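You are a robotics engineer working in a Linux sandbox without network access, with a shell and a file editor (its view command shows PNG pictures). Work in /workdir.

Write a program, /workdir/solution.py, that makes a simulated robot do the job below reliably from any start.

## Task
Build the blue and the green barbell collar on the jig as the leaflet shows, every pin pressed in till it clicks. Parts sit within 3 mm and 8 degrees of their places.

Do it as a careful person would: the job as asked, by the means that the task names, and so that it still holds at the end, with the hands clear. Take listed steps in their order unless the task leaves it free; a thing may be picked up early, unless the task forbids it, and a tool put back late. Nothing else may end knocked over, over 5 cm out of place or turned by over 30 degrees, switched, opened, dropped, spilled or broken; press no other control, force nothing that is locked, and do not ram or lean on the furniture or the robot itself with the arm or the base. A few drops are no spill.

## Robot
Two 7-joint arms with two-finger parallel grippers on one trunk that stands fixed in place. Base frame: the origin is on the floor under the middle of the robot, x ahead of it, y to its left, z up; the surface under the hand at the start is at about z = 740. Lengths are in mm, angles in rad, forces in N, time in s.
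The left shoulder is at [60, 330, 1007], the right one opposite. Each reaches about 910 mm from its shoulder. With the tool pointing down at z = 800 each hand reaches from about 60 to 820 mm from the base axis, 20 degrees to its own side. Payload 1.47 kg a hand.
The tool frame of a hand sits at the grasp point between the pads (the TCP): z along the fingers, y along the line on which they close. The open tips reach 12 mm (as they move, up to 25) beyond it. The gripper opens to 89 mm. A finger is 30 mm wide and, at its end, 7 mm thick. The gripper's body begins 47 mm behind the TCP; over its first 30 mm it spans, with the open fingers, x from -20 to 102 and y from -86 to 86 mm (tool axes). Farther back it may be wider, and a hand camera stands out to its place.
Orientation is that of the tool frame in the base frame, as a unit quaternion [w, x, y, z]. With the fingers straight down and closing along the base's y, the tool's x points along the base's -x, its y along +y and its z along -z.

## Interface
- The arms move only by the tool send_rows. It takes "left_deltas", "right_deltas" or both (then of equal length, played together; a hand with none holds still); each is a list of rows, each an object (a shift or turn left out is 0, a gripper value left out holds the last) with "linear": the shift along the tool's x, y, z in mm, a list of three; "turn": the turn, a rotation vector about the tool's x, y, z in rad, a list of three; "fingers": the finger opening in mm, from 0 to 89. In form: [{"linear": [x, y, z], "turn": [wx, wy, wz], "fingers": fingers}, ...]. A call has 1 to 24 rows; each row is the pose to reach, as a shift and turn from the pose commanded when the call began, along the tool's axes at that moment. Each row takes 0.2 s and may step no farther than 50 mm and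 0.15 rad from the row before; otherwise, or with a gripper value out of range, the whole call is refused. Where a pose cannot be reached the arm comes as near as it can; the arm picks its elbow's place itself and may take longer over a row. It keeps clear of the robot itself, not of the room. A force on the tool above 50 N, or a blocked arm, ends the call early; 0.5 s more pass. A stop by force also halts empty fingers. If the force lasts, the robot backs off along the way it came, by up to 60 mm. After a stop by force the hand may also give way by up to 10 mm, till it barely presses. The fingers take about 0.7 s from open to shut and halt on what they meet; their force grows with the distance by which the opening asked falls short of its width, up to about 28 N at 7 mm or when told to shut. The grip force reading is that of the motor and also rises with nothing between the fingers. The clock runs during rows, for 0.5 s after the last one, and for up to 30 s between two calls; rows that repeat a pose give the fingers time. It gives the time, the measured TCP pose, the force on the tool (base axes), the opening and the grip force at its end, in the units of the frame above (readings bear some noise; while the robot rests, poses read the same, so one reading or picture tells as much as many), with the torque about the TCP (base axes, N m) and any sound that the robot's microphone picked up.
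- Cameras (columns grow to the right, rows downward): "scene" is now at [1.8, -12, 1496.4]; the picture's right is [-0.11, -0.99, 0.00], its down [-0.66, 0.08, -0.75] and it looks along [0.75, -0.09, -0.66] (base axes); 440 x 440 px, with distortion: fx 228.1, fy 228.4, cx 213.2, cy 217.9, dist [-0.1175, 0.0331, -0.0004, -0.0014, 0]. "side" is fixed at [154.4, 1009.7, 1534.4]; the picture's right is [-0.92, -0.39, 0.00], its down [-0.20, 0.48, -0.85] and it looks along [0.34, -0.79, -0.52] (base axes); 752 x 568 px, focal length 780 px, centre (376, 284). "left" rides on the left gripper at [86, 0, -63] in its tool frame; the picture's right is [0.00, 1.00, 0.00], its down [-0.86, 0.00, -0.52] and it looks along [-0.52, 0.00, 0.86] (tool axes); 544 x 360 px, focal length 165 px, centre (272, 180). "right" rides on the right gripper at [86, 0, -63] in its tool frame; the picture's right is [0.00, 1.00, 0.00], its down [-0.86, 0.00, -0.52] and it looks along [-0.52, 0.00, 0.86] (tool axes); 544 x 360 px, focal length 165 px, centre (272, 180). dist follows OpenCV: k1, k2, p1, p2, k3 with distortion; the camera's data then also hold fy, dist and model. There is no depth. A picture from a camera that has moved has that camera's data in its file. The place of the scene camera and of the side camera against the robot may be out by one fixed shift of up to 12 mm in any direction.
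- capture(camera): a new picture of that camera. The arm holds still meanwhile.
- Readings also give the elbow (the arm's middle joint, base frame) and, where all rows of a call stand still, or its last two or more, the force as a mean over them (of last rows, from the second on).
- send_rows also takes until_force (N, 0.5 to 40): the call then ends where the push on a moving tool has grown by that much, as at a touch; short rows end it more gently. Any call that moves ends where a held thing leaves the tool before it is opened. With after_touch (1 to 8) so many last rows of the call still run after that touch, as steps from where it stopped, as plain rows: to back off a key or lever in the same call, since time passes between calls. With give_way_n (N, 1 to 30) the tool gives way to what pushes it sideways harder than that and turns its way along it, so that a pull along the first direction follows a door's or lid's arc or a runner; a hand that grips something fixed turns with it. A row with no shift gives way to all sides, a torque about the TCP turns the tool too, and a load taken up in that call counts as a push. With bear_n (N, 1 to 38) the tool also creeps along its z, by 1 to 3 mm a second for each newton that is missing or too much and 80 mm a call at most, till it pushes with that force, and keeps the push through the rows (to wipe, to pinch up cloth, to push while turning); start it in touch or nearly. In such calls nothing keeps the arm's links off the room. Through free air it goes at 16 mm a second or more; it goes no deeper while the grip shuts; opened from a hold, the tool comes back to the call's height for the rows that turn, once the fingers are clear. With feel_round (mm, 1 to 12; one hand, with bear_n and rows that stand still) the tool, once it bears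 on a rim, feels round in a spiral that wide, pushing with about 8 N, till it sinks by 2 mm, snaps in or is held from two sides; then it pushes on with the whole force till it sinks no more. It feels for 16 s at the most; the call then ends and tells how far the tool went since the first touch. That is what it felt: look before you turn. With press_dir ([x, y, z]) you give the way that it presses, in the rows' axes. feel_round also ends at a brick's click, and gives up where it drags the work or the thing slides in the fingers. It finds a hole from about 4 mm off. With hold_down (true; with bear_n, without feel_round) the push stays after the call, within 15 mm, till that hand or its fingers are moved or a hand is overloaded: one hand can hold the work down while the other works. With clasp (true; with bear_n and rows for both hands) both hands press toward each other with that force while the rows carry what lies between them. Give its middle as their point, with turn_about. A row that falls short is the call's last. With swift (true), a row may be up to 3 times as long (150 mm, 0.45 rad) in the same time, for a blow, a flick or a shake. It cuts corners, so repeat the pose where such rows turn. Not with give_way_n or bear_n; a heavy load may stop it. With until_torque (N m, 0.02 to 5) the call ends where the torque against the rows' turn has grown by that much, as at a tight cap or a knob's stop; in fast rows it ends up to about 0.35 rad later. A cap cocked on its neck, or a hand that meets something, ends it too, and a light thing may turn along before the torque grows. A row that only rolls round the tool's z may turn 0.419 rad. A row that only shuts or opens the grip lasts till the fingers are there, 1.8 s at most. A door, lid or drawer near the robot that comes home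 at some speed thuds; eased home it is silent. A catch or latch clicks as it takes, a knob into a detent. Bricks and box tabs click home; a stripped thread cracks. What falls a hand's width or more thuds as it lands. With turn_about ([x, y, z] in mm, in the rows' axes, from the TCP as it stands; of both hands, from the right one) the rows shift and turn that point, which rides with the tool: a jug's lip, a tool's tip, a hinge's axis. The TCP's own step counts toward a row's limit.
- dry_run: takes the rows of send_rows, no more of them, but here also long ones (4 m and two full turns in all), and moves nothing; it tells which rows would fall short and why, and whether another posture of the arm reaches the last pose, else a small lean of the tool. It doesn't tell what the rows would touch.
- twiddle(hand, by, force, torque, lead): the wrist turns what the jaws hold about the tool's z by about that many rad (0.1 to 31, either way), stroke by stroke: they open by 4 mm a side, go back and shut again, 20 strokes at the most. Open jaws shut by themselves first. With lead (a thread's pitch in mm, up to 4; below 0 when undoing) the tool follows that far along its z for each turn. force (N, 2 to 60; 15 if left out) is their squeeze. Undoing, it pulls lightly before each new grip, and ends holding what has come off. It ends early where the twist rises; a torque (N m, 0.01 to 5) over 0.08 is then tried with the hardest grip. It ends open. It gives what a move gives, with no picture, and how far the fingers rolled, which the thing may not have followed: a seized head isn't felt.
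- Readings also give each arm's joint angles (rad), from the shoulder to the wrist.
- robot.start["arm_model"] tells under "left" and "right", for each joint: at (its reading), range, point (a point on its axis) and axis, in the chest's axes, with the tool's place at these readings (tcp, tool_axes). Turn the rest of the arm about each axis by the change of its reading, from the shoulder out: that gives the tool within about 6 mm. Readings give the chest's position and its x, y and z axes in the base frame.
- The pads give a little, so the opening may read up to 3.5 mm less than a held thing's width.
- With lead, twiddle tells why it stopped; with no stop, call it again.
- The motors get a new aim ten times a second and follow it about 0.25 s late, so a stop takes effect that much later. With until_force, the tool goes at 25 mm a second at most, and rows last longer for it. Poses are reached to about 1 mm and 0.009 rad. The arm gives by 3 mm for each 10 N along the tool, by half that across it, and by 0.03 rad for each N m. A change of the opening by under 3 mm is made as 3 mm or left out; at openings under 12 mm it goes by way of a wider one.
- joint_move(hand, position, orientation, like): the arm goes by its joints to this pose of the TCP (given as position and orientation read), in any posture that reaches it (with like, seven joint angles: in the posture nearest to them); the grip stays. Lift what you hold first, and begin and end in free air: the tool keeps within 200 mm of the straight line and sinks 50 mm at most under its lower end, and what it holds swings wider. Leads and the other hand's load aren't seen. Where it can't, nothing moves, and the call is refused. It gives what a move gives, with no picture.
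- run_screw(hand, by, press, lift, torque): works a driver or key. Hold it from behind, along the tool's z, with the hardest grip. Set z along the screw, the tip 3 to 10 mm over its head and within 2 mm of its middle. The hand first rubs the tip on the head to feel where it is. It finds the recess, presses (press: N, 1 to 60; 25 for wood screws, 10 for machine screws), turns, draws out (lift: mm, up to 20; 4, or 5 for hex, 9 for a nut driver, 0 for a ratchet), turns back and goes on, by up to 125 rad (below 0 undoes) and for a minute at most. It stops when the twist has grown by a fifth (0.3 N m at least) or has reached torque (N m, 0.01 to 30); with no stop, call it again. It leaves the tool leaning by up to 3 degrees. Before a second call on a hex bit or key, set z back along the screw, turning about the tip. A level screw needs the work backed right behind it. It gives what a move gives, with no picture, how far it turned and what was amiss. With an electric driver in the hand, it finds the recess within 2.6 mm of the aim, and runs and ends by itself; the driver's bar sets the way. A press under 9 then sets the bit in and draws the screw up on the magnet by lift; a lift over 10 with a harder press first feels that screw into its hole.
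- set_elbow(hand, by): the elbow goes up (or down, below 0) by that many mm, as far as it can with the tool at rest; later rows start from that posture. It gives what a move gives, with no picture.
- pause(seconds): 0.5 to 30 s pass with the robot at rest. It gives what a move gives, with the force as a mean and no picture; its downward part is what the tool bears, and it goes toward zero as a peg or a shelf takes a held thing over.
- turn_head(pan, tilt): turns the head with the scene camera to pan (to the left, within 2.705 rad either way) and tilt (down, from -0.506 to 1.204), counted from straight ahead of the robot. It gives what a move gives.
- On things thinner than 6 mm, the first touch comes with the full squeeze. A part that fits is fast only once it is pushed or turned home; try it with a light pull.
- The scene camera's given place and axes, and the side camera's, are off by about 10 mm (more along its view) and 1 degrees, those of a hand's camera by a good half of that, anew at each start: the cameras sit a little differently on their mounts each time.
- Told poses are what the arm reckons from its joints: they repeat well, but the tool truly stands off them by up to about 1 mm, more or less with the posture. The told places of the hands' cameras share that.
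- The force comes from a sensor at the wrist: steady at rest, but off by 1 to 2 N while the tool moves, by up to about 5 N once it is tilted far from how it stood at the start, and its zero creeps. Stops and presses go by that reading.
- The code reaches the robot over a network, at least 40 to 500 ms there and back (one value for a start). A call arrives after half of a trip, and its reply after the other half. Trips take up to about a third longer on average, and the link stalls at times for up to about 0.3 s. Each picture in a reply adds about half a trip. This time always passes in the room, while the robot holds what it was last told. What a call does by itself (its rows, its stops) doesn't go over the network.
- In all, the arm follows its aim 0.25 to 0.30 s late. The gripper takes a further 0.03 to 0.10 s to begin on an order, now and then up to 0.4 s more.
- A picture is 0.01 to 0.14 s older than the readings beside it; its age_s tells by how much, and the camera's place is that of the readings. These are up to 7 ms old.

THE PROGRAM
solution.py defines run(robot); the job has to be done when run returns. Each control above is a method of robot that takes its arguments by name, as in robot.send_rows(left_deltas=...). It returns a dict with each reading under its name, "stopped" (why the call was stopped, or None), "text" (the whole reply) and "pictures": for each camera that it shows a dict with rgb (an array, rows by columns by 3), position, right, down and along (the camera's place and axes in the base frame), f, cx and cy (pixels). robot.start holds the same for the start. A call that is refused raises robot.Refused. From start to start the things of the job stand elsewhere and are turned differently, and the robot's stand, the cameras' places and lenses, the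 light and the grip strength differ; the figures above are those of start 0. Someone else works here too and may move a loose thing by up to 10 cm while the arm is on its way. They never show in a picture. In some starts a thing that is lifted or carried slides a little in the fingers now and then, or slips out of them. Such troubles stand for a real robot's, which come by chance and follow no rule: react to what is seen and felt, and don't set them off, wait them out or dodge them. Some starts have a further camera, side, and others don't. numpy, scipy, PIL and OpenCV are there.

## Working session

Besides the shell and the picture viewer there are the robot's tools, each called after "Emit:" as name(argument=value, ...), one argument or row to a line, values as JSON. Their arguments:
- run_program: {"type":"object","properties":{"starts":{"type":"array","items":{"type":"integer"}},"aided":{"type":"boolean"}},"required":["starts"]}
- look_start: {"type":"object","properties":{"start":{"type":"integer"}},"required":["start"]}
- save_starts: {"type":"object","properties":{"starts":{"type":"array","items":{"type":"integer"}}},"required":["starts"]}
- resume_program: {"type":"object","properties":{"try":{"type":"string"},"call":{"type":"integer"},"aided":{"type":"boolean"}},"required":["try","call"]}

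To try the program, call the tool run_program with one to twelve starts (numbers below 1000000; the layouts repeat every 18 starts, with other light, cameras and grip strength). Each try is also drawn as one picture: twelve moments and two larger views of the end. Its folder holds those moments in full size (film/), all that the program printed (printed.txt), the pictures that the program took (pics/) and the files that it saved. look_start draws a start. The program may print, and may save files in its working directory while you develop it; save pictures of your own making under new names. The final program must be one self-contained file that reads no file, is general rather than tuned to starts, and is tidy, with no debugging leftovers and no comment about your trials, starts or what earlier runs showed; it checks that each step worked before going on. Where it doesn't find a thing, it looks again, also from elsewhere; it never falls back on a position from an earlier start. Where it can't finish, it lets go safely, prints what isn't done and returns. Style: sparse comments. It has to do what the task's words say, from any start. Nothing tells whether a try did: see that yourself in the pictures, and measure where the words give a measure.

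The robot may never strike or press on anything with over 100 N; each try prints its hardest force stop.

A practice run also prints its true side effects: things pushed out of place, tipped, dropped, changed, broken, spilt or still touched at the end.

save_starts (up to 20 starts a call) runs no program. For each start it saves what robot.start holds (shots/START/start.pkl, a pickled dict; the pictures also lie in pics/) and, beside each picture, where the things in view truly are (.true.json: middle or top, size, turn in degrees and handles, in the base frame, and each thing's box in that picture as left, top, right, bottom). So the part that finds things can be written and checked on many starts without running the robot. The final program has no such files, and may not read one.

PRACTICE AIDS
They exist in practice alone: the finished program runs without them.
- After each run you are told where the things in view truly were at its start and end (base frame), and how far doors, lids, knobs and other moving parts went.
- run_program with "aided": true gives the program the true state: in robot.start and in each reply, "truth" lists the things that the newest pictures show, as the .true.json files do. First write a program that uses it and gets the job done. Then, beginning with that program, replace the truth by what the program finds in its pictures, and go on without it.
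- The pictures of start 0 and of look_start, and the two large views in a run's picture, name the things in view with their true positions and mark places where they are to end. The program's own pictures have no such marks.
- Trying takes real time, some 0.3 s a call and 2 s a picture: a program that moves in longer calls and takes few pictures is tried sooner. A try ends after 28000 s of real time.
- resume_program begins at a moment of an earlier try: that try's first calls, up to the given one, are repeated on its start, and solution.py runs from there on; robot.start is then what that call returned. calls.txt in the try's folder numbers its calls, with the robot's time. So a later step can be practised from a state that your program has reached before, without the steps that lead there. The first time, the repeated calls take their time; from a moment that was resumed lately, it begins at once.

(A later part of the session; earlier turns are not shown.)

```bash
cd /workdir && cat src/a_geo.py src/b_shapes.py
```

```text
"""Builds the blue and the green barbell collar on the jig, in the leaflet's order.

Lengths are in mm, angles in rad unless called degrees, poses are 4 x 4 matrices in the base frame.
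"""
import contextlib
import functools
import itertools
from collections import defaultdict, namedtuple

import cv2
import numpy as np
from scipy.spatial import ConvexHull
from scipy.spatial.transform import Rotation

X, Y, Z = np.eye(3)
inv, norm, rad = np.linalg.inv, np.linalg.norm, np.radians


class Setback(Exception):
    """A step did not work out, but may be tried again."""


class OutOfReach(Setback):
    """The arm cannot get to a pose."""


class Deadlock(Exception):
    """The job cannot go on."""


# ---------------------------------------------------------------- poses

def frame(axes, place):
    pose = np.eye(4)
    pose[:3, :3], pose[:3, 3] = axes, place
    return pose


def shift(place):
    return frame(np.eye(3), place)


def turn(vector):
    return frame(cv2.Rodrigues(np.array(vector, float))[0], 0)


def flat(x, y, z, yaw):
    return shift((x, y, z)) @ turn(yaw * Z)


def about(point, motion):
    """Shifts by motion[:3] and turns by motion[3:] about the point."""
    return shift(point + motion[:3]) @ turn(motion[3:]) @ shift(-point)


def turn_of(pose):
    return Rotation.from_matrix(pose[:3, :3]).as_rotvec()


def moved(pose, points):
    return points @ pose[:3, :3].T + pose[:3, 3]


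def unit(vectors):
    return vectors / (norm(vectors, axis=-1, keepdims=True) + 1e-9)


def wrap(angle):
    return (angle + np.pi) % (2 * np.pi) - np.pi


def swing(start, end):
    """The least turn that takes one direction to another."""
    axis = np.cross(start, end)
    if norm(axis) < 1e-6:
        axis = 1e-9 * X
    return axis / norm(axis) * np.arctan2(norm(axis), start @ end)


def lattice(*spans):
    return np.stack(np.meshgrid(*spans, indexing='ij'), -1).reshape(-1, len(spans)).astype(float)


def round_kernel(radius):
    return cv2.getStructuringElement(cv2.MORPH_ELLIPSE, (2 * radius + 1, 2 * radius + 1))


def directions(count):
    """That many unit vectors, spread evenly."""
    z, angle = np.linspace(-1, 1, count), 2.39996 * np.arange(count)
    return np.c_[np.sqrt(1 - z * z) * np.cos(angle), np.sqrt(1 - z * z) * np.sin(angle), z]


DOWN = turn(np.pi * Y)


# ---------------------------------------------------------------- shapes

def polar(radius, degrees):
    return radius * np.stack([np.cos(rad(degrees)), np.sin(rad(degrees))], -1)


def bearing(vector):
    return np.degrees(np.arctan2(vector[1], vector[0]))


def arc(centre, radius, start, end, count):
    return centre + polar(radius, np.linspace(start, end, count))


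def disc(centre, radius):
    return arc(centre, radius, 0, 360, 49 if radius > 15 else 25)[:-1]


def box(x0, x1, y0, y1):
    return np.array([(x0, y0), (x1, y0), (x1, y1), (x0, y1)], float)


def spun(outline, degrees):
    return np.array(outline, float) @ turn(rad(degrees) * Z)[:2, :2].T


def capsule(start, end, radius):
    way = bearing(np.subtract(end, start))
    return np.vstack([arc(end, radius, way - 90, way + 90, 9), arc(start, radius, way + 90, way + 270, 9)])


def prism(outline, low, high, top=None):
    """The lower and the upper rim of an upright prism or frustum, anticlockwise."""
    way = 1 if cv2.contourArea(np.float32(outline), True) > 0 else -1
    return tuple(np.c_[rim[::way], np.full(len(rim), z)]
                 for rim, z in ((outline, low), (outline if top is None else top, high)))


class Solid:
    """A shape made of prisms, with marks (outlines of holes) on their upper faces."""
    CELL = 0.3

    def __init__(self, prisms, marks=(), step=1.5, grain=1.2):
        corners = np.vstack([rim for rims in prisms for rim in rims])
        self.low, self.high = corners.min(0), corners.max(0)
        self.levels = np.unique(corners[:, 2])
        width, depth = ((self.high - self.low)[:2] / self.CELL).astype(int) + 5
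        self.slabs = np.zeros((len(self.levels) + 1, depth, width), np.uint8)
        for rims in prisms:
            slim = min(rims, key=lambda rim: np.ptp(rim[:, 0]))
            outline = np.int32(np.round(((slim - self.low)[:, :2] / self.CELL + 2) * 16))
            for k in np.nonzero((self.levels > rims[0][0, 2]) & (self.levels <= rims[1][0, 2]))[0]:
                cv2.fillPoly(self.slabs[k], [outline], 1, shift=4)
        cells = lattice(*[np.linspace(a + .1, b - .1, int((b - a) / grain) + 2) for a, b in zip(self.low, self.high)])
        cells = cells[self.holds(cells)]
        buried = np.all([self.holds(cells + way * grain) for way in (X, Y, Z, -X, -Y, -Z)], 0)
        self.middle, self.skin = cells.mean(0), cells[~buried]
        self.radius = norm(corners - self.middle, axis=1).max()
        self.hull = corners[ConvexHull(corners).vertices]
        edges = [edge for rims in prisms for edge in self.prism_edges(*rims, step)]
        for outline, z in marks:
            points, runs, _ = self.along_rim(prism(outline, z, z)[0], step)
            edges.append((points, runs, 0 * runs + Z, 0 * runs + Z, np.ones(len(runs), bool)))
        self.points, self.runs, self.face_a, self.face_b, self.sharp = map(np.concatenate, zip(*edges))

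    def holds(self, points):
        cell = np.rint((points[..., :2] - self.low[:2]) / self.CELL + 2).astype(int)
        return self.slabs[np.searchsorted(self.levels, points[..., 2]), cell[..., 1].clip(0, self.slabs.shape[1] - 1),
                          cell[..., 0].clip(0, self.slabs.shape[2] - 1)] > 0

    @staticmethod
    def along_rim(rim, step):
        sides = np.roll(rim, -1, 0) - rim
        ends = np.r_[0, np.cumsum(norm(sides, axis=1))]
        count = max(12, int(ends[-1] / step))
        way = (np.arange(count) + .5) / count * ends[-1]
        side = np.searchsorted(ends, way) - 1
        runs = unit(sides[side])
        return rim[side] + runs * (way - ends[side])[:, None], runs, side

    def prism_edges(self, low, top, step):
        """Points on the exposed convex edges, each with its direction, its two faces' normals and its sharpness."""
        sides = unit(np.roll(low, -1, 0) - low)
        faces = unit(np.cross(sides, top - low))
        for rim, up in ((low, -Z), (top, Z)):
            points, runs, side = self.along_rim(rim, step)
            aside = .7 * (np.cross(runs, Z) - up)
            free = ~self.holds(points + aside) & ~self.holds(points - aside)
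            yield points[free], runs[free], faces[side][free], 0 * runs[free] + up, free[free]
        count = int((top - low)[0, 2] / step)
        corner = np.repeat(np.nonzero(np.cross(np.roll(sides, 1, 0), sides)[:, 2] > 0)[0], count)
        share = (np.arange(len(corner)) % max(count, 1) + .5) / max(count, 1)
        runs, before, after = (top - low)[corner], faces[corner - 1], faces[corner]
        points = low[corner] + runs * share[:, None]
        free = ~self.holds(points + .7 * before) & ~self.holds(points + .7 * after)
        yield points[free], unit(runs[free]), before[free], after[free], np.sum(before * after, 1)[free] < .6

    def rests(self):
        """The ways in which it can lie on the level 0, the usual one first."""
        planes, poses = ConvexHull(self.hull).equations, []
        heights = -planes[:, 3] - planes[:, :3] @ self.middle
        for k in np.argsort(heights + 99 * (planes[:, 2] > -.99)):
            down = planes[k, :3]
            foot = self.middle + down * heights[k]
            if (planes[:, :3] @ foot + planes[:, 3]).max() < .02 and all(pose[2, :3] @ down > -.93 for pose in poses):
                poses.append(shift(-planes[k, 3] * Z) @ turn(swing(down, -Z)))
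        return poses

    def edges_from(self, eye):
        """Creases and outlines that face the eye, and points just clear of them."""
        front_a, front_b = (np.sum(face * (eye - self.points), 1) > 0 for face in (self.face_a, self.face_b))
        keep = (front_a != front_b) | (self.sharp & front_a)
        points = self.points[keep]
        return points, self.runs[keep], points + .7 * unit(self.face_a[keep] + self.face_b[keep])


# Collar parts share one frame: its origin is the foot of the jig's boss, x points right and y away.
BORE, RIM, HALF, TOP = 29.05, 38.86, 19.5, 39.5
KNUCKLES = polar(41.93, np.array([150, 30]))
POST, EYE = np.array([-16.75, -46]), np.array([16.75, -46])
HANDLE = np.array([(-26.3, -45.5), (-36, -38.8), (-47.8, -25), (-57.25, -18.2)])
SLOTS = {'hinge jaw': 90, 'catch jaw': 206.8, 'lever jaw': 333.2}
BOSS_TOP, PLATE, PITCH = 19.5, 10, 46
PIN_LENGTH, HEAD, PAD_HEIGHT = 42, 9, 40


def jaw_wall(start, end, slot, cuts=()):
    """Outline of a jaw's wall between two bearings, cut back around the given knuckles."""
    rays = arc(0, 1, start, end, 100)
    outer = np.full(len(rays), RIM)
    for knuckle in cuts:
        depth = (rays @ knuckle) ** 2 - knuckle @ knuckle + 9.3 ** 2
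        outer = np.where(depth > 0, np.minimum(outer, rays @ knuckle - np.sqrt(abs(depth))), outer)
    groove = [(10.56, 27.06), (10.56, 29.07), (4.82, 29.07), (6.62, 33.98)]
    groove = spun([(-x, y) for x, y in groove] + groove[::-1], slot - 90)
    return np.vstack([rays * outer[:, None], arc(0, BORE, end, slot + 21.3, 14)[:-1], groove,
                      arc(0, BORE, slot - 21.3, start, 14)[1:]])


def hinge_jaw():
    walls = [prism(jaw_wall(31.2, 148.8, 90), 0, HALF), prism(jaw_wall(31.2, 148.8, 90, KNUCKLES), HALF, TOP)]
    return Solid(walls + [prism(disc(k, 8.4), 0, HALF) for k in KNUCKLES], [(disc(k, 3.1), HALF) for k in KNUCKLES])


def side_jaw(with_post):
    mirror = np.array([1 if with_post else -1, 1])
    lug = np.vstack([arc(POST, 8.4, 160.3, 340.3, 13), POST + spun([(-14, 8.9), (-14, -8.9)], 250.3)])
    span = (151.2, 264.8, SLOTS['catch jaw'])
    prisms = [prism(jaw_wall(*span, KNUCKLES[:1]) * mirror, 0, 20.4), prism(jaw_wall(*span) * mirror, 20.4, TOP),
              prism(disc(KNUCKLES[0] * mirror, 8.4), 20.4, TOP), prism(lug * mirror, 0, 19.3)]
    marks = [(disc(KNUCKLES[0] * mirror, 3.1), TOP)]
    if with_post:
        prisms += [prism(disc(POST, 4.05), 19.3, 35.9), prism(disc(POST, 4.05), 35.9, 37.7, disc(POST, 2.6))]
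    else:
        marks.append((disc(EYE, 3.1), 19.3))
    return Solid(prisms, marks)


def locking_lever():
    notch = np.vstack([arc(POST, 9.5, 119.5, 423.5, 30), arc(POST, 4.45, 1.5, -178.5, 12)]) - (0, .9)
    bars = [capsule(EYE, (-7.9, -50.35), 4.57)] + [capsule(a, b, 4.56) for a, b in zip(HANDLE, HANDLE[1:])]
    return Solid([prism(outline, 0, HALF) for outline in [disc(EYE, 8.5), notch] + bars], [(disc(EYE, 3.05), HALF)])


def hinge_pin():
    """The origin lies under the head."""
    tip = HEAD - PIN_LENGTH
    return Solid([prism(disc(0, 5.9), 0, HEAD), prism(disc(0, 2.85), tip + 4, 0),
                  prism(disc(0, 1.4), tip, tip + 4, disc(0, 2.85))], step=1.0, grain=0.8)


def rubber_pad():
    """The origin lies at the foot of the plate's back, y points to the dovetail."""
    prisms = []
    for full, slim in ((box(-10, 10, -3, 0), box(-7.8, 7.8, -3, 0)),
                       (np.array([(-4.3, 0), (4.3, 0), (6, 5), (-6, 5)]),
                        np.array([(-2.6, 0), (2.6, 0), (4, 4.5), (-4, 4.5)]))):
        prisms += [prism(slim, 0, 2.2, full), prism(full, 2.2, 37.8), prism(full, 37.8, PAD_HEIGHT, slim)]
    return Solid(prisms, step=1.2, grain=0.9)


def jig_plate():
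    prisms = [prism(box(-140, 140, -78, 62), -9.4, -1.2)]
    for boss in ((-70, 0), (70, 0)):
        prisms += [prism(disc(boss, 25.05), -1.2, 17.3), prism(disc(boss, 25.05), 17.3, BOSS_TOP, disc(boss, 23.1))]
    return Solid(prisms, [(disc(screw, 3.55), .5) for screw in lattice((-131, 131), (-69, 53))], 3, 2)


def pad_rack():
    holes = [(disc(((k - 2.5) * PITCH, 48.2), 3.6), 34.9) for k in range(6)]
    return Solid([prism(box(-138, 138, -13.7, 34.3), 0, 15.9), prism(box(-138, 138, 34.3, 62.1), 0, 34.9)], holes, 3, 2)


def leaflet_board(height):
    """The leaflet up to that height, with the frames printed in its lowest row."""
    frames = [box(-203, 0, 10, 97), box(0, 203, 10, 97), box(32, 170, 14, 82)]
    return Solid([prism(box(-212, 212, 3, height), -3, 0)], [(outline, 0) for outline in frames], 6, 3)


SOLIDS = {'jig': jig_plate(), 'rack': pad_rack(), 'leaflet': leaflet_board(308), 'leaflet row': leaflet_board(97),
          'hinge jaw': hinge_jaw(), 'catch jaw': side_jaw(True), 'lever jaw': side_jaw(False),
          'lever': locking_lever(), 'pin': hinge_pin(), 'pad': rubber_pad()}


class Thing:
    def __init__(self, kind, colour, pose):
        self.kind, self.colour, self.pose, self.solid = kind, colour, pose, SOLIDS[kind]

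    @property
    def middle(self):
        return moved(self.pose, self.solid.middle)

    def offset(self, pose):
        """How far any part of it is from where it would be in that pose."""
        return norm(moved(self.pose, self.solid.hull) - moved(pose, self.solid.hull), axis=1).max()

    def overlap(self, others):
        """The share of its skin that lies within the other things."""
        skin = moved(self.pose, self.solid.skin)
        return sum(other.solid.holds(moved(inv(other.pose), skin)).mean() for other in others if other is not self)
```

```bash
cd /workdir && cat src/g_plan.py
```

```text
# ---------------------------------------------------------------- grips and plans

Grip = namedtuple('Grip', 'tool width cost')
Plan = namedtuple('Plan', 'cost arm grip opening goal final taking', defaults=[None])
Sweep = namedtuple('Sweep', 'cost arm tool way')
CROWDING = {-1: np.inf, 0: 7, 1: 3.5, 2: 1.7, 3: .7, 4.5: .2, 6: 0}


def pinches(corner, along, width, lean, cost):
    """The two grips that close across a level direction, leaning towards it, with the fingers' lowest corner there."""
    way = np.sin(lean) * along - np.cos(lean) * Z
    place = corner + 16 * (np.cos(lean) * along + np.sin(lean) * Z) - fingertip(width) * way
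    for closing in (np.cross(Z, along), np.cross(along, Z)):
        yield Grip(frame(np.c_[np.cross(closing, way), closing, way], place), width, cost)


def spread_below(depth, lean):
    """From where to where, seen from their lowest corner, leaning fingers touch a wall that they overlap by depth."""
    return 1 - depth * np.tan(lean), min(31 * np.cos(lean), depth / (np.tan(lean) + 1e-6))


def jaw_grips(kind):
    for aside, (low, lean), way in itertools.product(
            (0, 7, -7, 14, -14, 21, -21), ((23.5, 0), (23.5, 8), (23.5, 15), (23.5, 21), (14, 15), (14, 28), (14, 38)), (1, -1)):
        first, last = spread_below(TOP - low, rad(lean))
        inner = np.sqrt(BORE ** 2 - ((last - first) / 2) ** 2)
        out = np.r_[polar(1, SLOTS[kind] + aside), 0]
        along = way * np.cross(Z, out)
        if lean or way > 0:
            yield from pinches(out * (inner + RIM) / 2 - along * (first + last) / 2 + low * Z, along, RIM - inner, rad(lean),
                               lean / 12 + (aside / 10) ** 2 + (low < 20))


def lever_grips():
    for lean, way in itertools.product((0, 8, 15, 22, 30, 38), (1, -1)):
        if lean == 0 and way < 0:
            continue
        low = 8.5 - lean / 7
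        first, last = spread_below(HALF - low, rad(lean))
        out = np.r_[unit(HANDLE[3] - HANDLE[2]), 0]
        for beyond in (1, 3, 5):
            corner = np.r_[HANDLE[2], low] + out * (beyond - first if way > 0 else beyond + last)
            yield from pinches(corner, way * out, 9.1, rad(lean), lean / 10 + beyond / 4)
        for degrees in range(-45, 61, 15):
            out = np.r_[polar(1, degrees), 0]
            yield from pinches(np.r_[EYE, low] + out * (-4 - first if way > 0 else last - 4), way * out, 17, rad(lean), 3 + lean / 10)


def face_grips(points, height):
    """Grips on the upper and the lower face around these points, for a part that has fallen over."""
    for point, degrees, aside, closing in itertools.product(points, range(0, 360, 20), (0, 8, -8), (Z, -Z)):
        way = np.r_[polar(1, degrees), 0]
        along = np.cross(closing, way)
        place = np.r_[point, height / 2] + (6 - fingertip(height)) * way + aside * along
        yield Grip(frame(np.c_[along, closing, way], place), height, 1 + abs(aside) / 6)


def pad_grips():
    """Grips on the faces of a standing pad, and on the edges of a lying one's plate or dovetail."""
    for lean, way in ((0, 1), (10, 1), (10, -1), (18, 1), (18, -1)):
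        yield from pinches(np.array([-way * 15 * np.cos(rad(lean)), 1, 29 - lean / 5]), way * X, 8, rad(lean), lean / 8)
    for side, width in ((1, 12), (-1, 20)):
        lying = frame(np.array([X, -side * Z, side * Y]), (4 - side) * Z)
        for lean, z in ((0, 35), (0, 46), (24, 37), (30, 37), (50, 33), (56, 32)):
            for grip in pinches(np.array([0, -side * z, 3.8]), side * Y, width, rad(lean), 1 + (lean < 20)):
                yield grip._replace(tool=inv(lying) @ grip.tool)


def both_ends(grips, height):
    mirror = frame(np.diag([1, 1, -1]), height * Z)
    return [each for grip in grips for each in (grip, grip._replace(tool=mirror @ grip.tool @ np.diag([1, -1, 1, 1])))]


def pin_grips():
    """Grips on a lying pin. Those on its head that lean towards its tip can stand it upright."""
    lying, grips = RESTS['pin'][0], []
    head = moved(lying, HEAD / 2 * Z)
    for lean, way in [(lean, 1) for lean in (0, 10, 20, 24, 28, 32, 42, 47, 52)] + [(lean, -1) for lean in (0, 10, 20, 30, 40)]:
        inset = (head[2] - .4) * np.tan(rad(45 - lean))
        for farther in (0, 11, -5) if lean == 0 else (0,):
            corner = np.array([head[0] - way * (inset + farther), 0, .4])
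            grips += pinches(corner, way * X, 11.8, rad(lean), min(abs(lean - 24), abs(lean - 47) + 8, 16) / 8 + (farther < 0))
    for lean, way, x in ((0, 1, 4), (0, 1, 12), (0, 1, 19), (20, 1, 10), (35, 1, 16), (35, -1, 20)):
        grips += pinches(np.array([x, 0, .4]), way * X, 5.7, rad(lean), 2 + x / 12)
    return [grip._replace(tool=inv(lying) @ grip.tool) for grip in grips]


@functools.cache
def grips_on(kind):
    """The grips whose fingers meet nothing of the part before they are shut on it. Hiding it behind them costs."""
    solid = SOLIDS[kind]
    if kind in JAWS:
        grips = both_ends(jaw_grips(kind), TOP) + [*face_grips(polar(34, SLOTS[kind] + np.r_[-45:46:15]), TOP)]
    elif kind == 'lever':
        grips = both_ends(lever_grips(), HALF) + [*face_grips([EYE, (0, -49), POST - (0, 7), *HANDLE], HALF)]
    else:
        grips = both_ends(pad_grips(), PAD_HEIGHT) if kind == 'pad' else pin_grips()
    return [grip._replace(cost=grip.cost + max(0, -moved(inv(grip.tool), solid.middle)[0] - 15) / 12) for grip in grips
            if moved(inv(grip.tool), solid.hull)[:, 2].min() > -28
            and not any(solid.holds(moved(grip.tool, finger_points(grip.width + more))).any() for more in (2.5, 8))]


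def turns_needed(kind, down):
    """How many quarter turns a part needs to be upright, with gravity in this direction of its frame."""
    upright = 1 if kind == 'pin' else abs(down[2]) if kind == 'pad' else -down[2]
    return int(upright < .45) + int(upright < -.45)


def centred(solid, pose):
    return shift(moved(pose, solid.middle) * (-1, -1, 0)) @ pose


def way_out(grip):
    """The direction, in the part's frame, in which the opened fingers come off it."""
    back = -grip.tool[:3, 2]
    return np.sign(back[2]) * Z if abs(back[2]) > .45 else back


def apart(giving, taking):
    """How far two hands keep apart as one comes to its grip on a part and the other leaves its own."""
    points = moved(taking.tool, np.vstack([finger_points(taking.width + 14)[::5], BODY[::2]]))
    for way in (0 * X, 20 * way_out(taking), 45 * way_out(taking), -20 * way_out(giving)):
        yield hand_distance(moved(inv(giving.tool), points + way), giving.width + 10).min()


class Task:
    """One part to fit. It hovers over one of its alike goals and comes in from aside.

    A pin or a pad is let go 'proud' mm above its goal in the part of the 'base' task, and then pressed home."""

    def __init__(self, name, kind, colour, goals, hover, aside=0 * X, proud=0, base=None):
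        self.name, self.kind, self.colour, self.goals = name, kind, colour, goals
        self.hover, self.aside, self.proud, self.base = hover, aside, proud, base
        self.thing, self.done, self.steps = None, False, 0

    def true_to_base(self, goal):
        """The goal, shifted as far as its base stands off."""
        if self.base is None:
            return goal
        return frame(goal[:3, :3], moved(self.base.thing.pose @ inv(self.base.goals[0]), goal[:3, 3]))


def list_tasks(jig):
    """The leaflet's steps, each for the blue collar on the left boss and the green one on the right."""
    collars = {'blue': jig.pose @ shift(-70 * X), 'green': jig.pose @ shift(70 * X)}
    parts, pins, pads = {}, [], []
    for kind, level, hover, aside in (('hinge jaw', 0, 30, (0, 0)), ('catch jaw', 0, 47, (-1, -1.7)),
                                      ('lever jaw', 0, 47, (1, -1.7)), ('lever', 19.3, 28, (0, -1.5))):
        for colour, pose in collars.items():
            parts[colour, kind] = Task(f'{kind} of the {colour} collar', kind, 'red' if kind == 'lever' else colour,
                                       [pose @ shift(level * Z)], hover, pose[:3, :2] @ aside)
    for colour, pose in collars.items():
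        for kind, hole, level in (('lever', EYE, 38.8), ('catch jaw', KNUCKLES[0], TOP), ('lever jaw', KNUCKLES[1], TOP)):
            goals = [pose @ flat(*hole, level, rad(degrees)) for degrees in range(0, 360, 10)]
            pins.append(Task(f'pin of the {colour} {kind}', 'pin', 'steel', goals, 39, proud=14, base=parts[colour, kind]))
        for kind, degrees in SLOTS.items():
            goal = pose @ turn(rad(degrees - 90) * Z) @ shift(28.8 * Y)
            goals = [goal, goal @ shift(PAD_HEIGHT * Z) @ DOWN]
            pads.append(Task(f'pad of the {colour} {kind}', 'pad', 'black', goals, 46, -.7 * goal[:3, 1], 20, parts[colour, kind]))
    return list(parts.values()) + pins + pads


def effort(arm, tool, lift=45):
    """How hard it is for the arm to reach the pose from above."""
    if tool[2, 2] > -.4:
        return np.inf
    return max(arm.strain(tool), arm.strain(shift(lift * Z) @ tool)) + max(0, -arm.sign * tool[1, 3] - 180) / 50


def shunned(arm, tool, failures):
    """A cost for coming near the poses in which that arm has failed."""
    return sum(8 * np.exp(-(norm((tool - pose)[:3] * (30, 30, 30, 1)) / 18) ** 2) for who, pose in failures if who is arm)


class Planner:
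    """Chooses the arm and the grip that take a thing to its goal, if need be by way of a free place on the table."""

    def __init__(self, bench, arms, task, thing, failures):
        self.bench, self.arms, self.task, self.thing, self.failures = bench, arms, task, thing, failures
        pins = [other for other in bench.loose if other.kind == 'pin' and other is not thing]
        self.around, self.without = bench.relief(), bench.relief(thing)
        self.firm, self.bare = bench.relief(*pins), bench.relief(thing, *pins)
        self.choices = [(arm, grip, self.fittings(arm, grip)) for grip in grips_on(thing.kind) for arm in arms]
        self.picks = [(*self.pick_cost(arm, grip), arm, grip, fittings) for arm, grip, fittings in self.choices]

    def put_cost(self, arm, grip, pose):
        tool = pose @ grip.tool
        cost = effort(arm, tool)
        return cost if cost == np.inf else cost + CROWDING[self.without.room(tool, grip.width + 6)] / 2

    def pick_cost(self, arm, grip):
        """The cost of taking the thing so, and the opening for it. Pins nearby may be nudged."""
        tool = self.thing.pose @ grip.tool
        cost = effort(arm, tool) + grip.cost + 5 * abs(tool[2, 1])
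        if cost == np.inf:
            return cost, 0
        return min((cost + abs(grip.width + 16 - opening) / 8
                    + min(CROWDING[self.around.room(tool, opening)], CROWDING[self.firm.room(tool, opening)] + 4), opening)
                   for opening in grip.width + np.array([16, 12, 8] + [26, 38] * int(abs(tool[2, 1]) > .15)))

    def fittings(self, arm, grip, spare=0):
        """The goals that the grip can take the thing to, but for the spare height, with their costs."""
        costs = [self.put_cost(arm, grip, shift((self.task.proud + spare) * Z) @ goal) for goal in self.task.goals]
        return [(cost, goal, True) for cost, goal in zip(costs, self.task.goals) if cost < np.inf]

    def free_places(self):
        """Frames on the table with room all round, from which the upright thing can go on to its goal, with their costs."""
        bench, solid, spots, chosen, places = self.bench, self.thing.solid, [], [], []
        room = cv2.distanceTransform(np.uint8(self.without.fine < bench.table + 1), cv2.DIST_L2, 5)
        for x, y in lattice(range(-340, 341, 20), range(-200, 101, 20)):
            spot = bench.spot(x, y)
            free = min(room[self.without.cells(spot)], bench.inset(spot) - 5, *[norm(spot - hint) - 25 for hint in bench.hints['steel']])
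            if free > solid.radius + 12:
                cost = max(0, solid.radius + 50 - free) / 10 + norm(spot - self.thing.middle) / 200 + abs(spot[0] - 520) / 150
                spots.append((cost, x > 0, spot))
        onward = sorted(((grip.cost + min(cost for cost, _, _ in fittings), arm, grip) for arm, grip, fittings in self.choices
                         if fittings), key=lambda option: option[0])[:16]
        upright = centred(solid, RESTS[self.thing.kind][0])
        for cost, side, spot in sorted(spots, key=lambda option: option[0]):
            if all(norm(spot - other) > 70 for _, other in chosen) and sum(side == other for other, _ in chosen) < 3:
                chosen.append((side, spot))
                for degrees in range(0, 360, 30):
                    place = flat(*spot, rad(degrees))
                    more = min([extra + self.put_cost(arm, grip, place @ upright) for extra, arm, grip in onward] + [12])
                    places.append((4 + cost + more, place))
        return places

    def stagings(self, arm, grip, spare=0):
        """Poses on the table in which the grip can leave the thing, with their costs."""
        kind, solid, down = self.thing.kind, self.thing.solid, grip.tool[:3, 2]
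        rests = [(16 * turns_needed(kind, -pose[2, :3]), pose) for pose in RESTS[kind] if (pose @ grip.tool)[2, 2] < -.45]
        askew = 50, shift((solid.hull @ down).max() * Z) @ turn(swing(down, -Z))
        more, pose = min(rests + [askew], key=lambda rest: rest[0])
        poses = [(cost, place @ centred(solid, pose)) for cost, place in self.free_places]
        return [(cost + more + self.put_cost(arm, grip, shift(spare * Z) @ pose), pose, False) for cost, pose in poses]

    def meeting_places(self):
        """Points in the air that both hands reach, if possible over the bare table, with their costs."""
        places = []
        for spot in lattice((400, 460, 520), range(-240, 241, 40), [self.bench.table + 105]):
            clear = self.without.above(spot + 45 * RING)
            places.append((norm(spot[:2] - (460, 0)) / 150 + 2 * (clear < 100), spot + max(0, 80 - clear) * Z))
        return sorted(places, key=lambda place: place[0])[:12:3]

    def takings(self, arm, grip):
        """Grips by which the other hand could take the thing from this one and hold it more upright, the best first."""
        kind, down, options = self.thing.kind, grip.tool[:3, 2], []
        for other, taking, fittings in self.choices:
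            turns = turns_needed(kind, taking.tool[:3, 2])
            if other is not arm and turns < turns_needed(kind, down) and abs(taking.tool[:3, 2] @ down) < .55:
                if all(gap > 3 for gap in apart(grip, taking)):
                    onward = min([cost for cost, _, _ in fittings] + [8 + 12 * turns]) + shunned(other, taking.tool, self.failures)
                    options.append((taking.cost + onward + max(0, 9 - min(apart(grip, taking))) / 2, other, taking))
        return sorted(options, key=lambda option: option[0])

    def handovers(self, arm, grip):
        """Poses in the air in which the other hand can take the thing over, with their costs and its grips."""
        options = []
        for cost, other, taking in self.takings(arm, grip)[:10]:
            up, across = -unit(taking.tool[:3, 2] + grip.tool[:3, 2]), arm.sign * unit(taking.tool[:3, 2] - grip.tool[:3, 2])
            between = frame(np.array([np.cross(across, up), across, up]), 0) @ shift(-self.thing.solid.middle)
            for (more, spot), yaw in itertools.product(self.meeting_places, (0, .5, -.5)):
                pose = flat(*spot, yaw) @ between
                tools = pose @ grip.tool, pose @ taking.tool
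                if all(self.without.above(moved(tool, BODY)) > 25 for tool in tools):
                    strain = effort(arm, tools[0], 0) + effort(other, tools[1], 0)
                    options.append((4 + cost + more + 2 * abs(yaw) + strain, pose, False, taking))
        return options

    def plans(self, cost, opening, arm, grip, deliveries):
        return [Plan(cost + more + shunned(arm, pose @ grip.tool, self.failures), arm, grip, opening, pose, *rest)
                for more, pose, *rest in deliveries if cost + more < np.inf]

    def plan(self, misses):
        """The best way to take the thing from where it lies, after so many misses at its goal."""
        picks = [(cost + shunned(arm, self.thing.pose @ grip.tool, self.failures), opening, arm, grip, fittings)
                 for cost, opening, arm, grip, fittings in self.picks if cost < np.inf]
        plans = [plan for cost, *way in picks for plan in self.plans(cost + 2.5 * misses, *way)]
        if all(plan.cost > 7 for plan in plans):
            picks.sort(key=lambda pick: pick[0] + 6 * turns_needed(self.thing.kind, pick[3].tool[:3, 2]))
            plans += [plan for *way, _ in picks[:8] for plan in self.plans(*way, self.stagings(*way[2:]))]
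        if all(plan.cost > 12 for plan in plans):
            passes = filter(None, (self.plans(*way, self.handovers(*way[2:])) for *way, _ in picks[:150]))
            plans += itertools.chain(*itertools.islice(passes, 10))
        return min(plans, key=lambda plan: plan.cost, default=None)

    def deliver(self, arm, misses, alone=False):
        """The best place for the thing as it now sits in the fingers, after so many misses at its goal."""
        grip = Grip(inv(arm.held), arm.width, 0)
        plans = self.plans(2.5 * misses, 0, arm, grip, self.fittings(arm, grip, 3))
        if all(plan.cost > 5 for plan in plans):
            plans += self.plans(0, 0, arm, grip, self.stagings(arm, grip, 10) + ([] if alone else self.handovers(arm, grip)))
        return min(plans, key=lambda plan: plan.cost, default=None)

    def remoteness(self):
        """For each cell of the relief, how far it is from a place where the thing could be gripped with ease.

        It counts as farther next to a wall, where the fingers cannot get behind the thing."""
        bench, cells = self.bench, lattice(*map(range, Relief.CORNER, Relief.CORNER + Relief.SIZE, (5, 5)), [0])
        room = cv2.distanceTransform(np.uint8(self.bare.fine < bench.table + 1), cv2.DIST_L2, 5)
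        reach = np.min([abs(norm((cells - arm.shoulder)[:, :2], axis=1) - 470) for arm in self.arms], 0)
        easy = ((reach < 160) & (bench.inset(cells) > 60)).reshape(Relief.SIZE // 5).repeat(5, 0).repeat(5, 1)
        far = cv2.distanceTransform(np.uint8(~easy | (room < self.thing.solid.radius + 22)), cv2.DIST_L2, 5)
        return far + 3 * (24 - room).clip(0)

    def pushes(self):
        """Straight ways for the shut fingertips that take the thing nearer to such a place: cost, start and shift."""
        thing, cells, body = self.thing, self.bare.cells, moved(self.thing.pose, self.thing.solid.hull)
        centre = moved(thing.pose, HEAD / 2 * Z) if thing.kind == 'pin' else thing.middle
        centre[2] = max(self.bench.table, body[:, 2].min())
        room = cv2.distanceTransform(np.uint8(self.bare.fine < centre[2] + 2), cv2.DIST_L2, 5)
        lengths, tips, pushes = np.arange(0, 340, 4), lattice(np.linspace(-15, 15, 9), (-7, 0, 7), [0]), []
        for degrees, edgewise, aside in lattice(range(0, 360, 15), (0, 1), range(-14, 15, 2)):
            axes = (self.bench.jig.pose @ turn(rad(degrees) * Z))[:3, :3]
            way, half, lead = axes[:, 1], 15 - 8 * edgewise, 16 + 8 * edgewise
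            rear = body[(body @ way).argmin()] - centre
            start = frame(axes, centre + aside * axes[:, 0] + way * (rear @ way - lead)) @ turn(edgewise * np.pi / 2 * Z)
            margin = np.minimum.accumulate(room[cells(moved(start, tips) + way * lengths[:, None, None])].min(1))
            trail = centre + way * (lengths[:, None] - 9).clip(0)
            remote, inset = self.remoteness[cells(trail)], self.bench.inset(trail)
            astray = np.maximum(abs(np.array([0, rear @ axes[:, 0]]) - aside) - half + 6, 0)
            costs = (lengths * (1 + astray.sum() / 6 + edgewise) / 130 + 6 / (margin + .1) + remote / 20 + 3 * (remote > 0)
                     + (90 - inset).clip(0) / 30 + abs(aside) / 14 + 2 * edgewise + 8 * (remote > max(0, remote[0] - 12)))
            costs[(margin < 2.5) | (np.minimum.accumulate(room[cells(trail)]) < 2) | (lengths < 36) | (abs(aside) >= half)
                  | (inset < min(50, inset[0] - 3))] = np.inf
            for limit in {costs.argmin() + 1, costs.argmin() // 2 + 1}:
                pushes.append((costs[:limit].min(), start, way * lengths[costs[:limit].argmin()]))
        return [push for push in sorted(pushes, key=lambda push: push[0])[:80] if push[0] < np.inf]

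    def sweep(self):
        """The best push for a thing that lies in a tight or a far place."""
        sweeps, leans = [], np.vstack([0 * X, rad(12) * RING[1:], rad(24) * RING[1:]])
        for (cost, start, way), lean, yaw in itertools.product(self.pushes, leans, (0, np.pi)):
            tip = about(start[:3, 3], np.r_[0 * X, lean]) @ start @ turn(yaw * Z) @ DOWN
            lift = 1 + 15 * abs(tip[2, 0]) + 7 * abs(tip[2, 1])
            tool = shift(lift * Z) @ tip @ shift(-fingertip(0) * Z)
            for arm in self.arms if lift < 7 else ():
                strain = max(effort(arm, tool), effort(arm, shift(way) @ tool))
                sweeps.append(Sweep(7 + cost + lift / 2 + strain + shunned(arm, tool, self.failures), arm, tool, way))
        best = Sweep(np.inf, None, None, None)
        for sweep in sorted(sweeps, key=lambda sweep: sweep.cost):
            if sweep.cost >= best.cost:
                break
            room = self.firm.room(sweep.tool, 0)
            for share in np.linspace(1, 0, int(norm(sweep.way) / 25) + 1, endpoint=False):
                room = room if room < 0 else min(room, self.bare.room(shift(share * sweep.way) @ sweep.tool, 0))
            best = min(best, sweep._replace(cost=sweep.cost + CROWDING[room] / 2), key=lambda sweep: sweep.cost)
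        return best if best.arm else None
```

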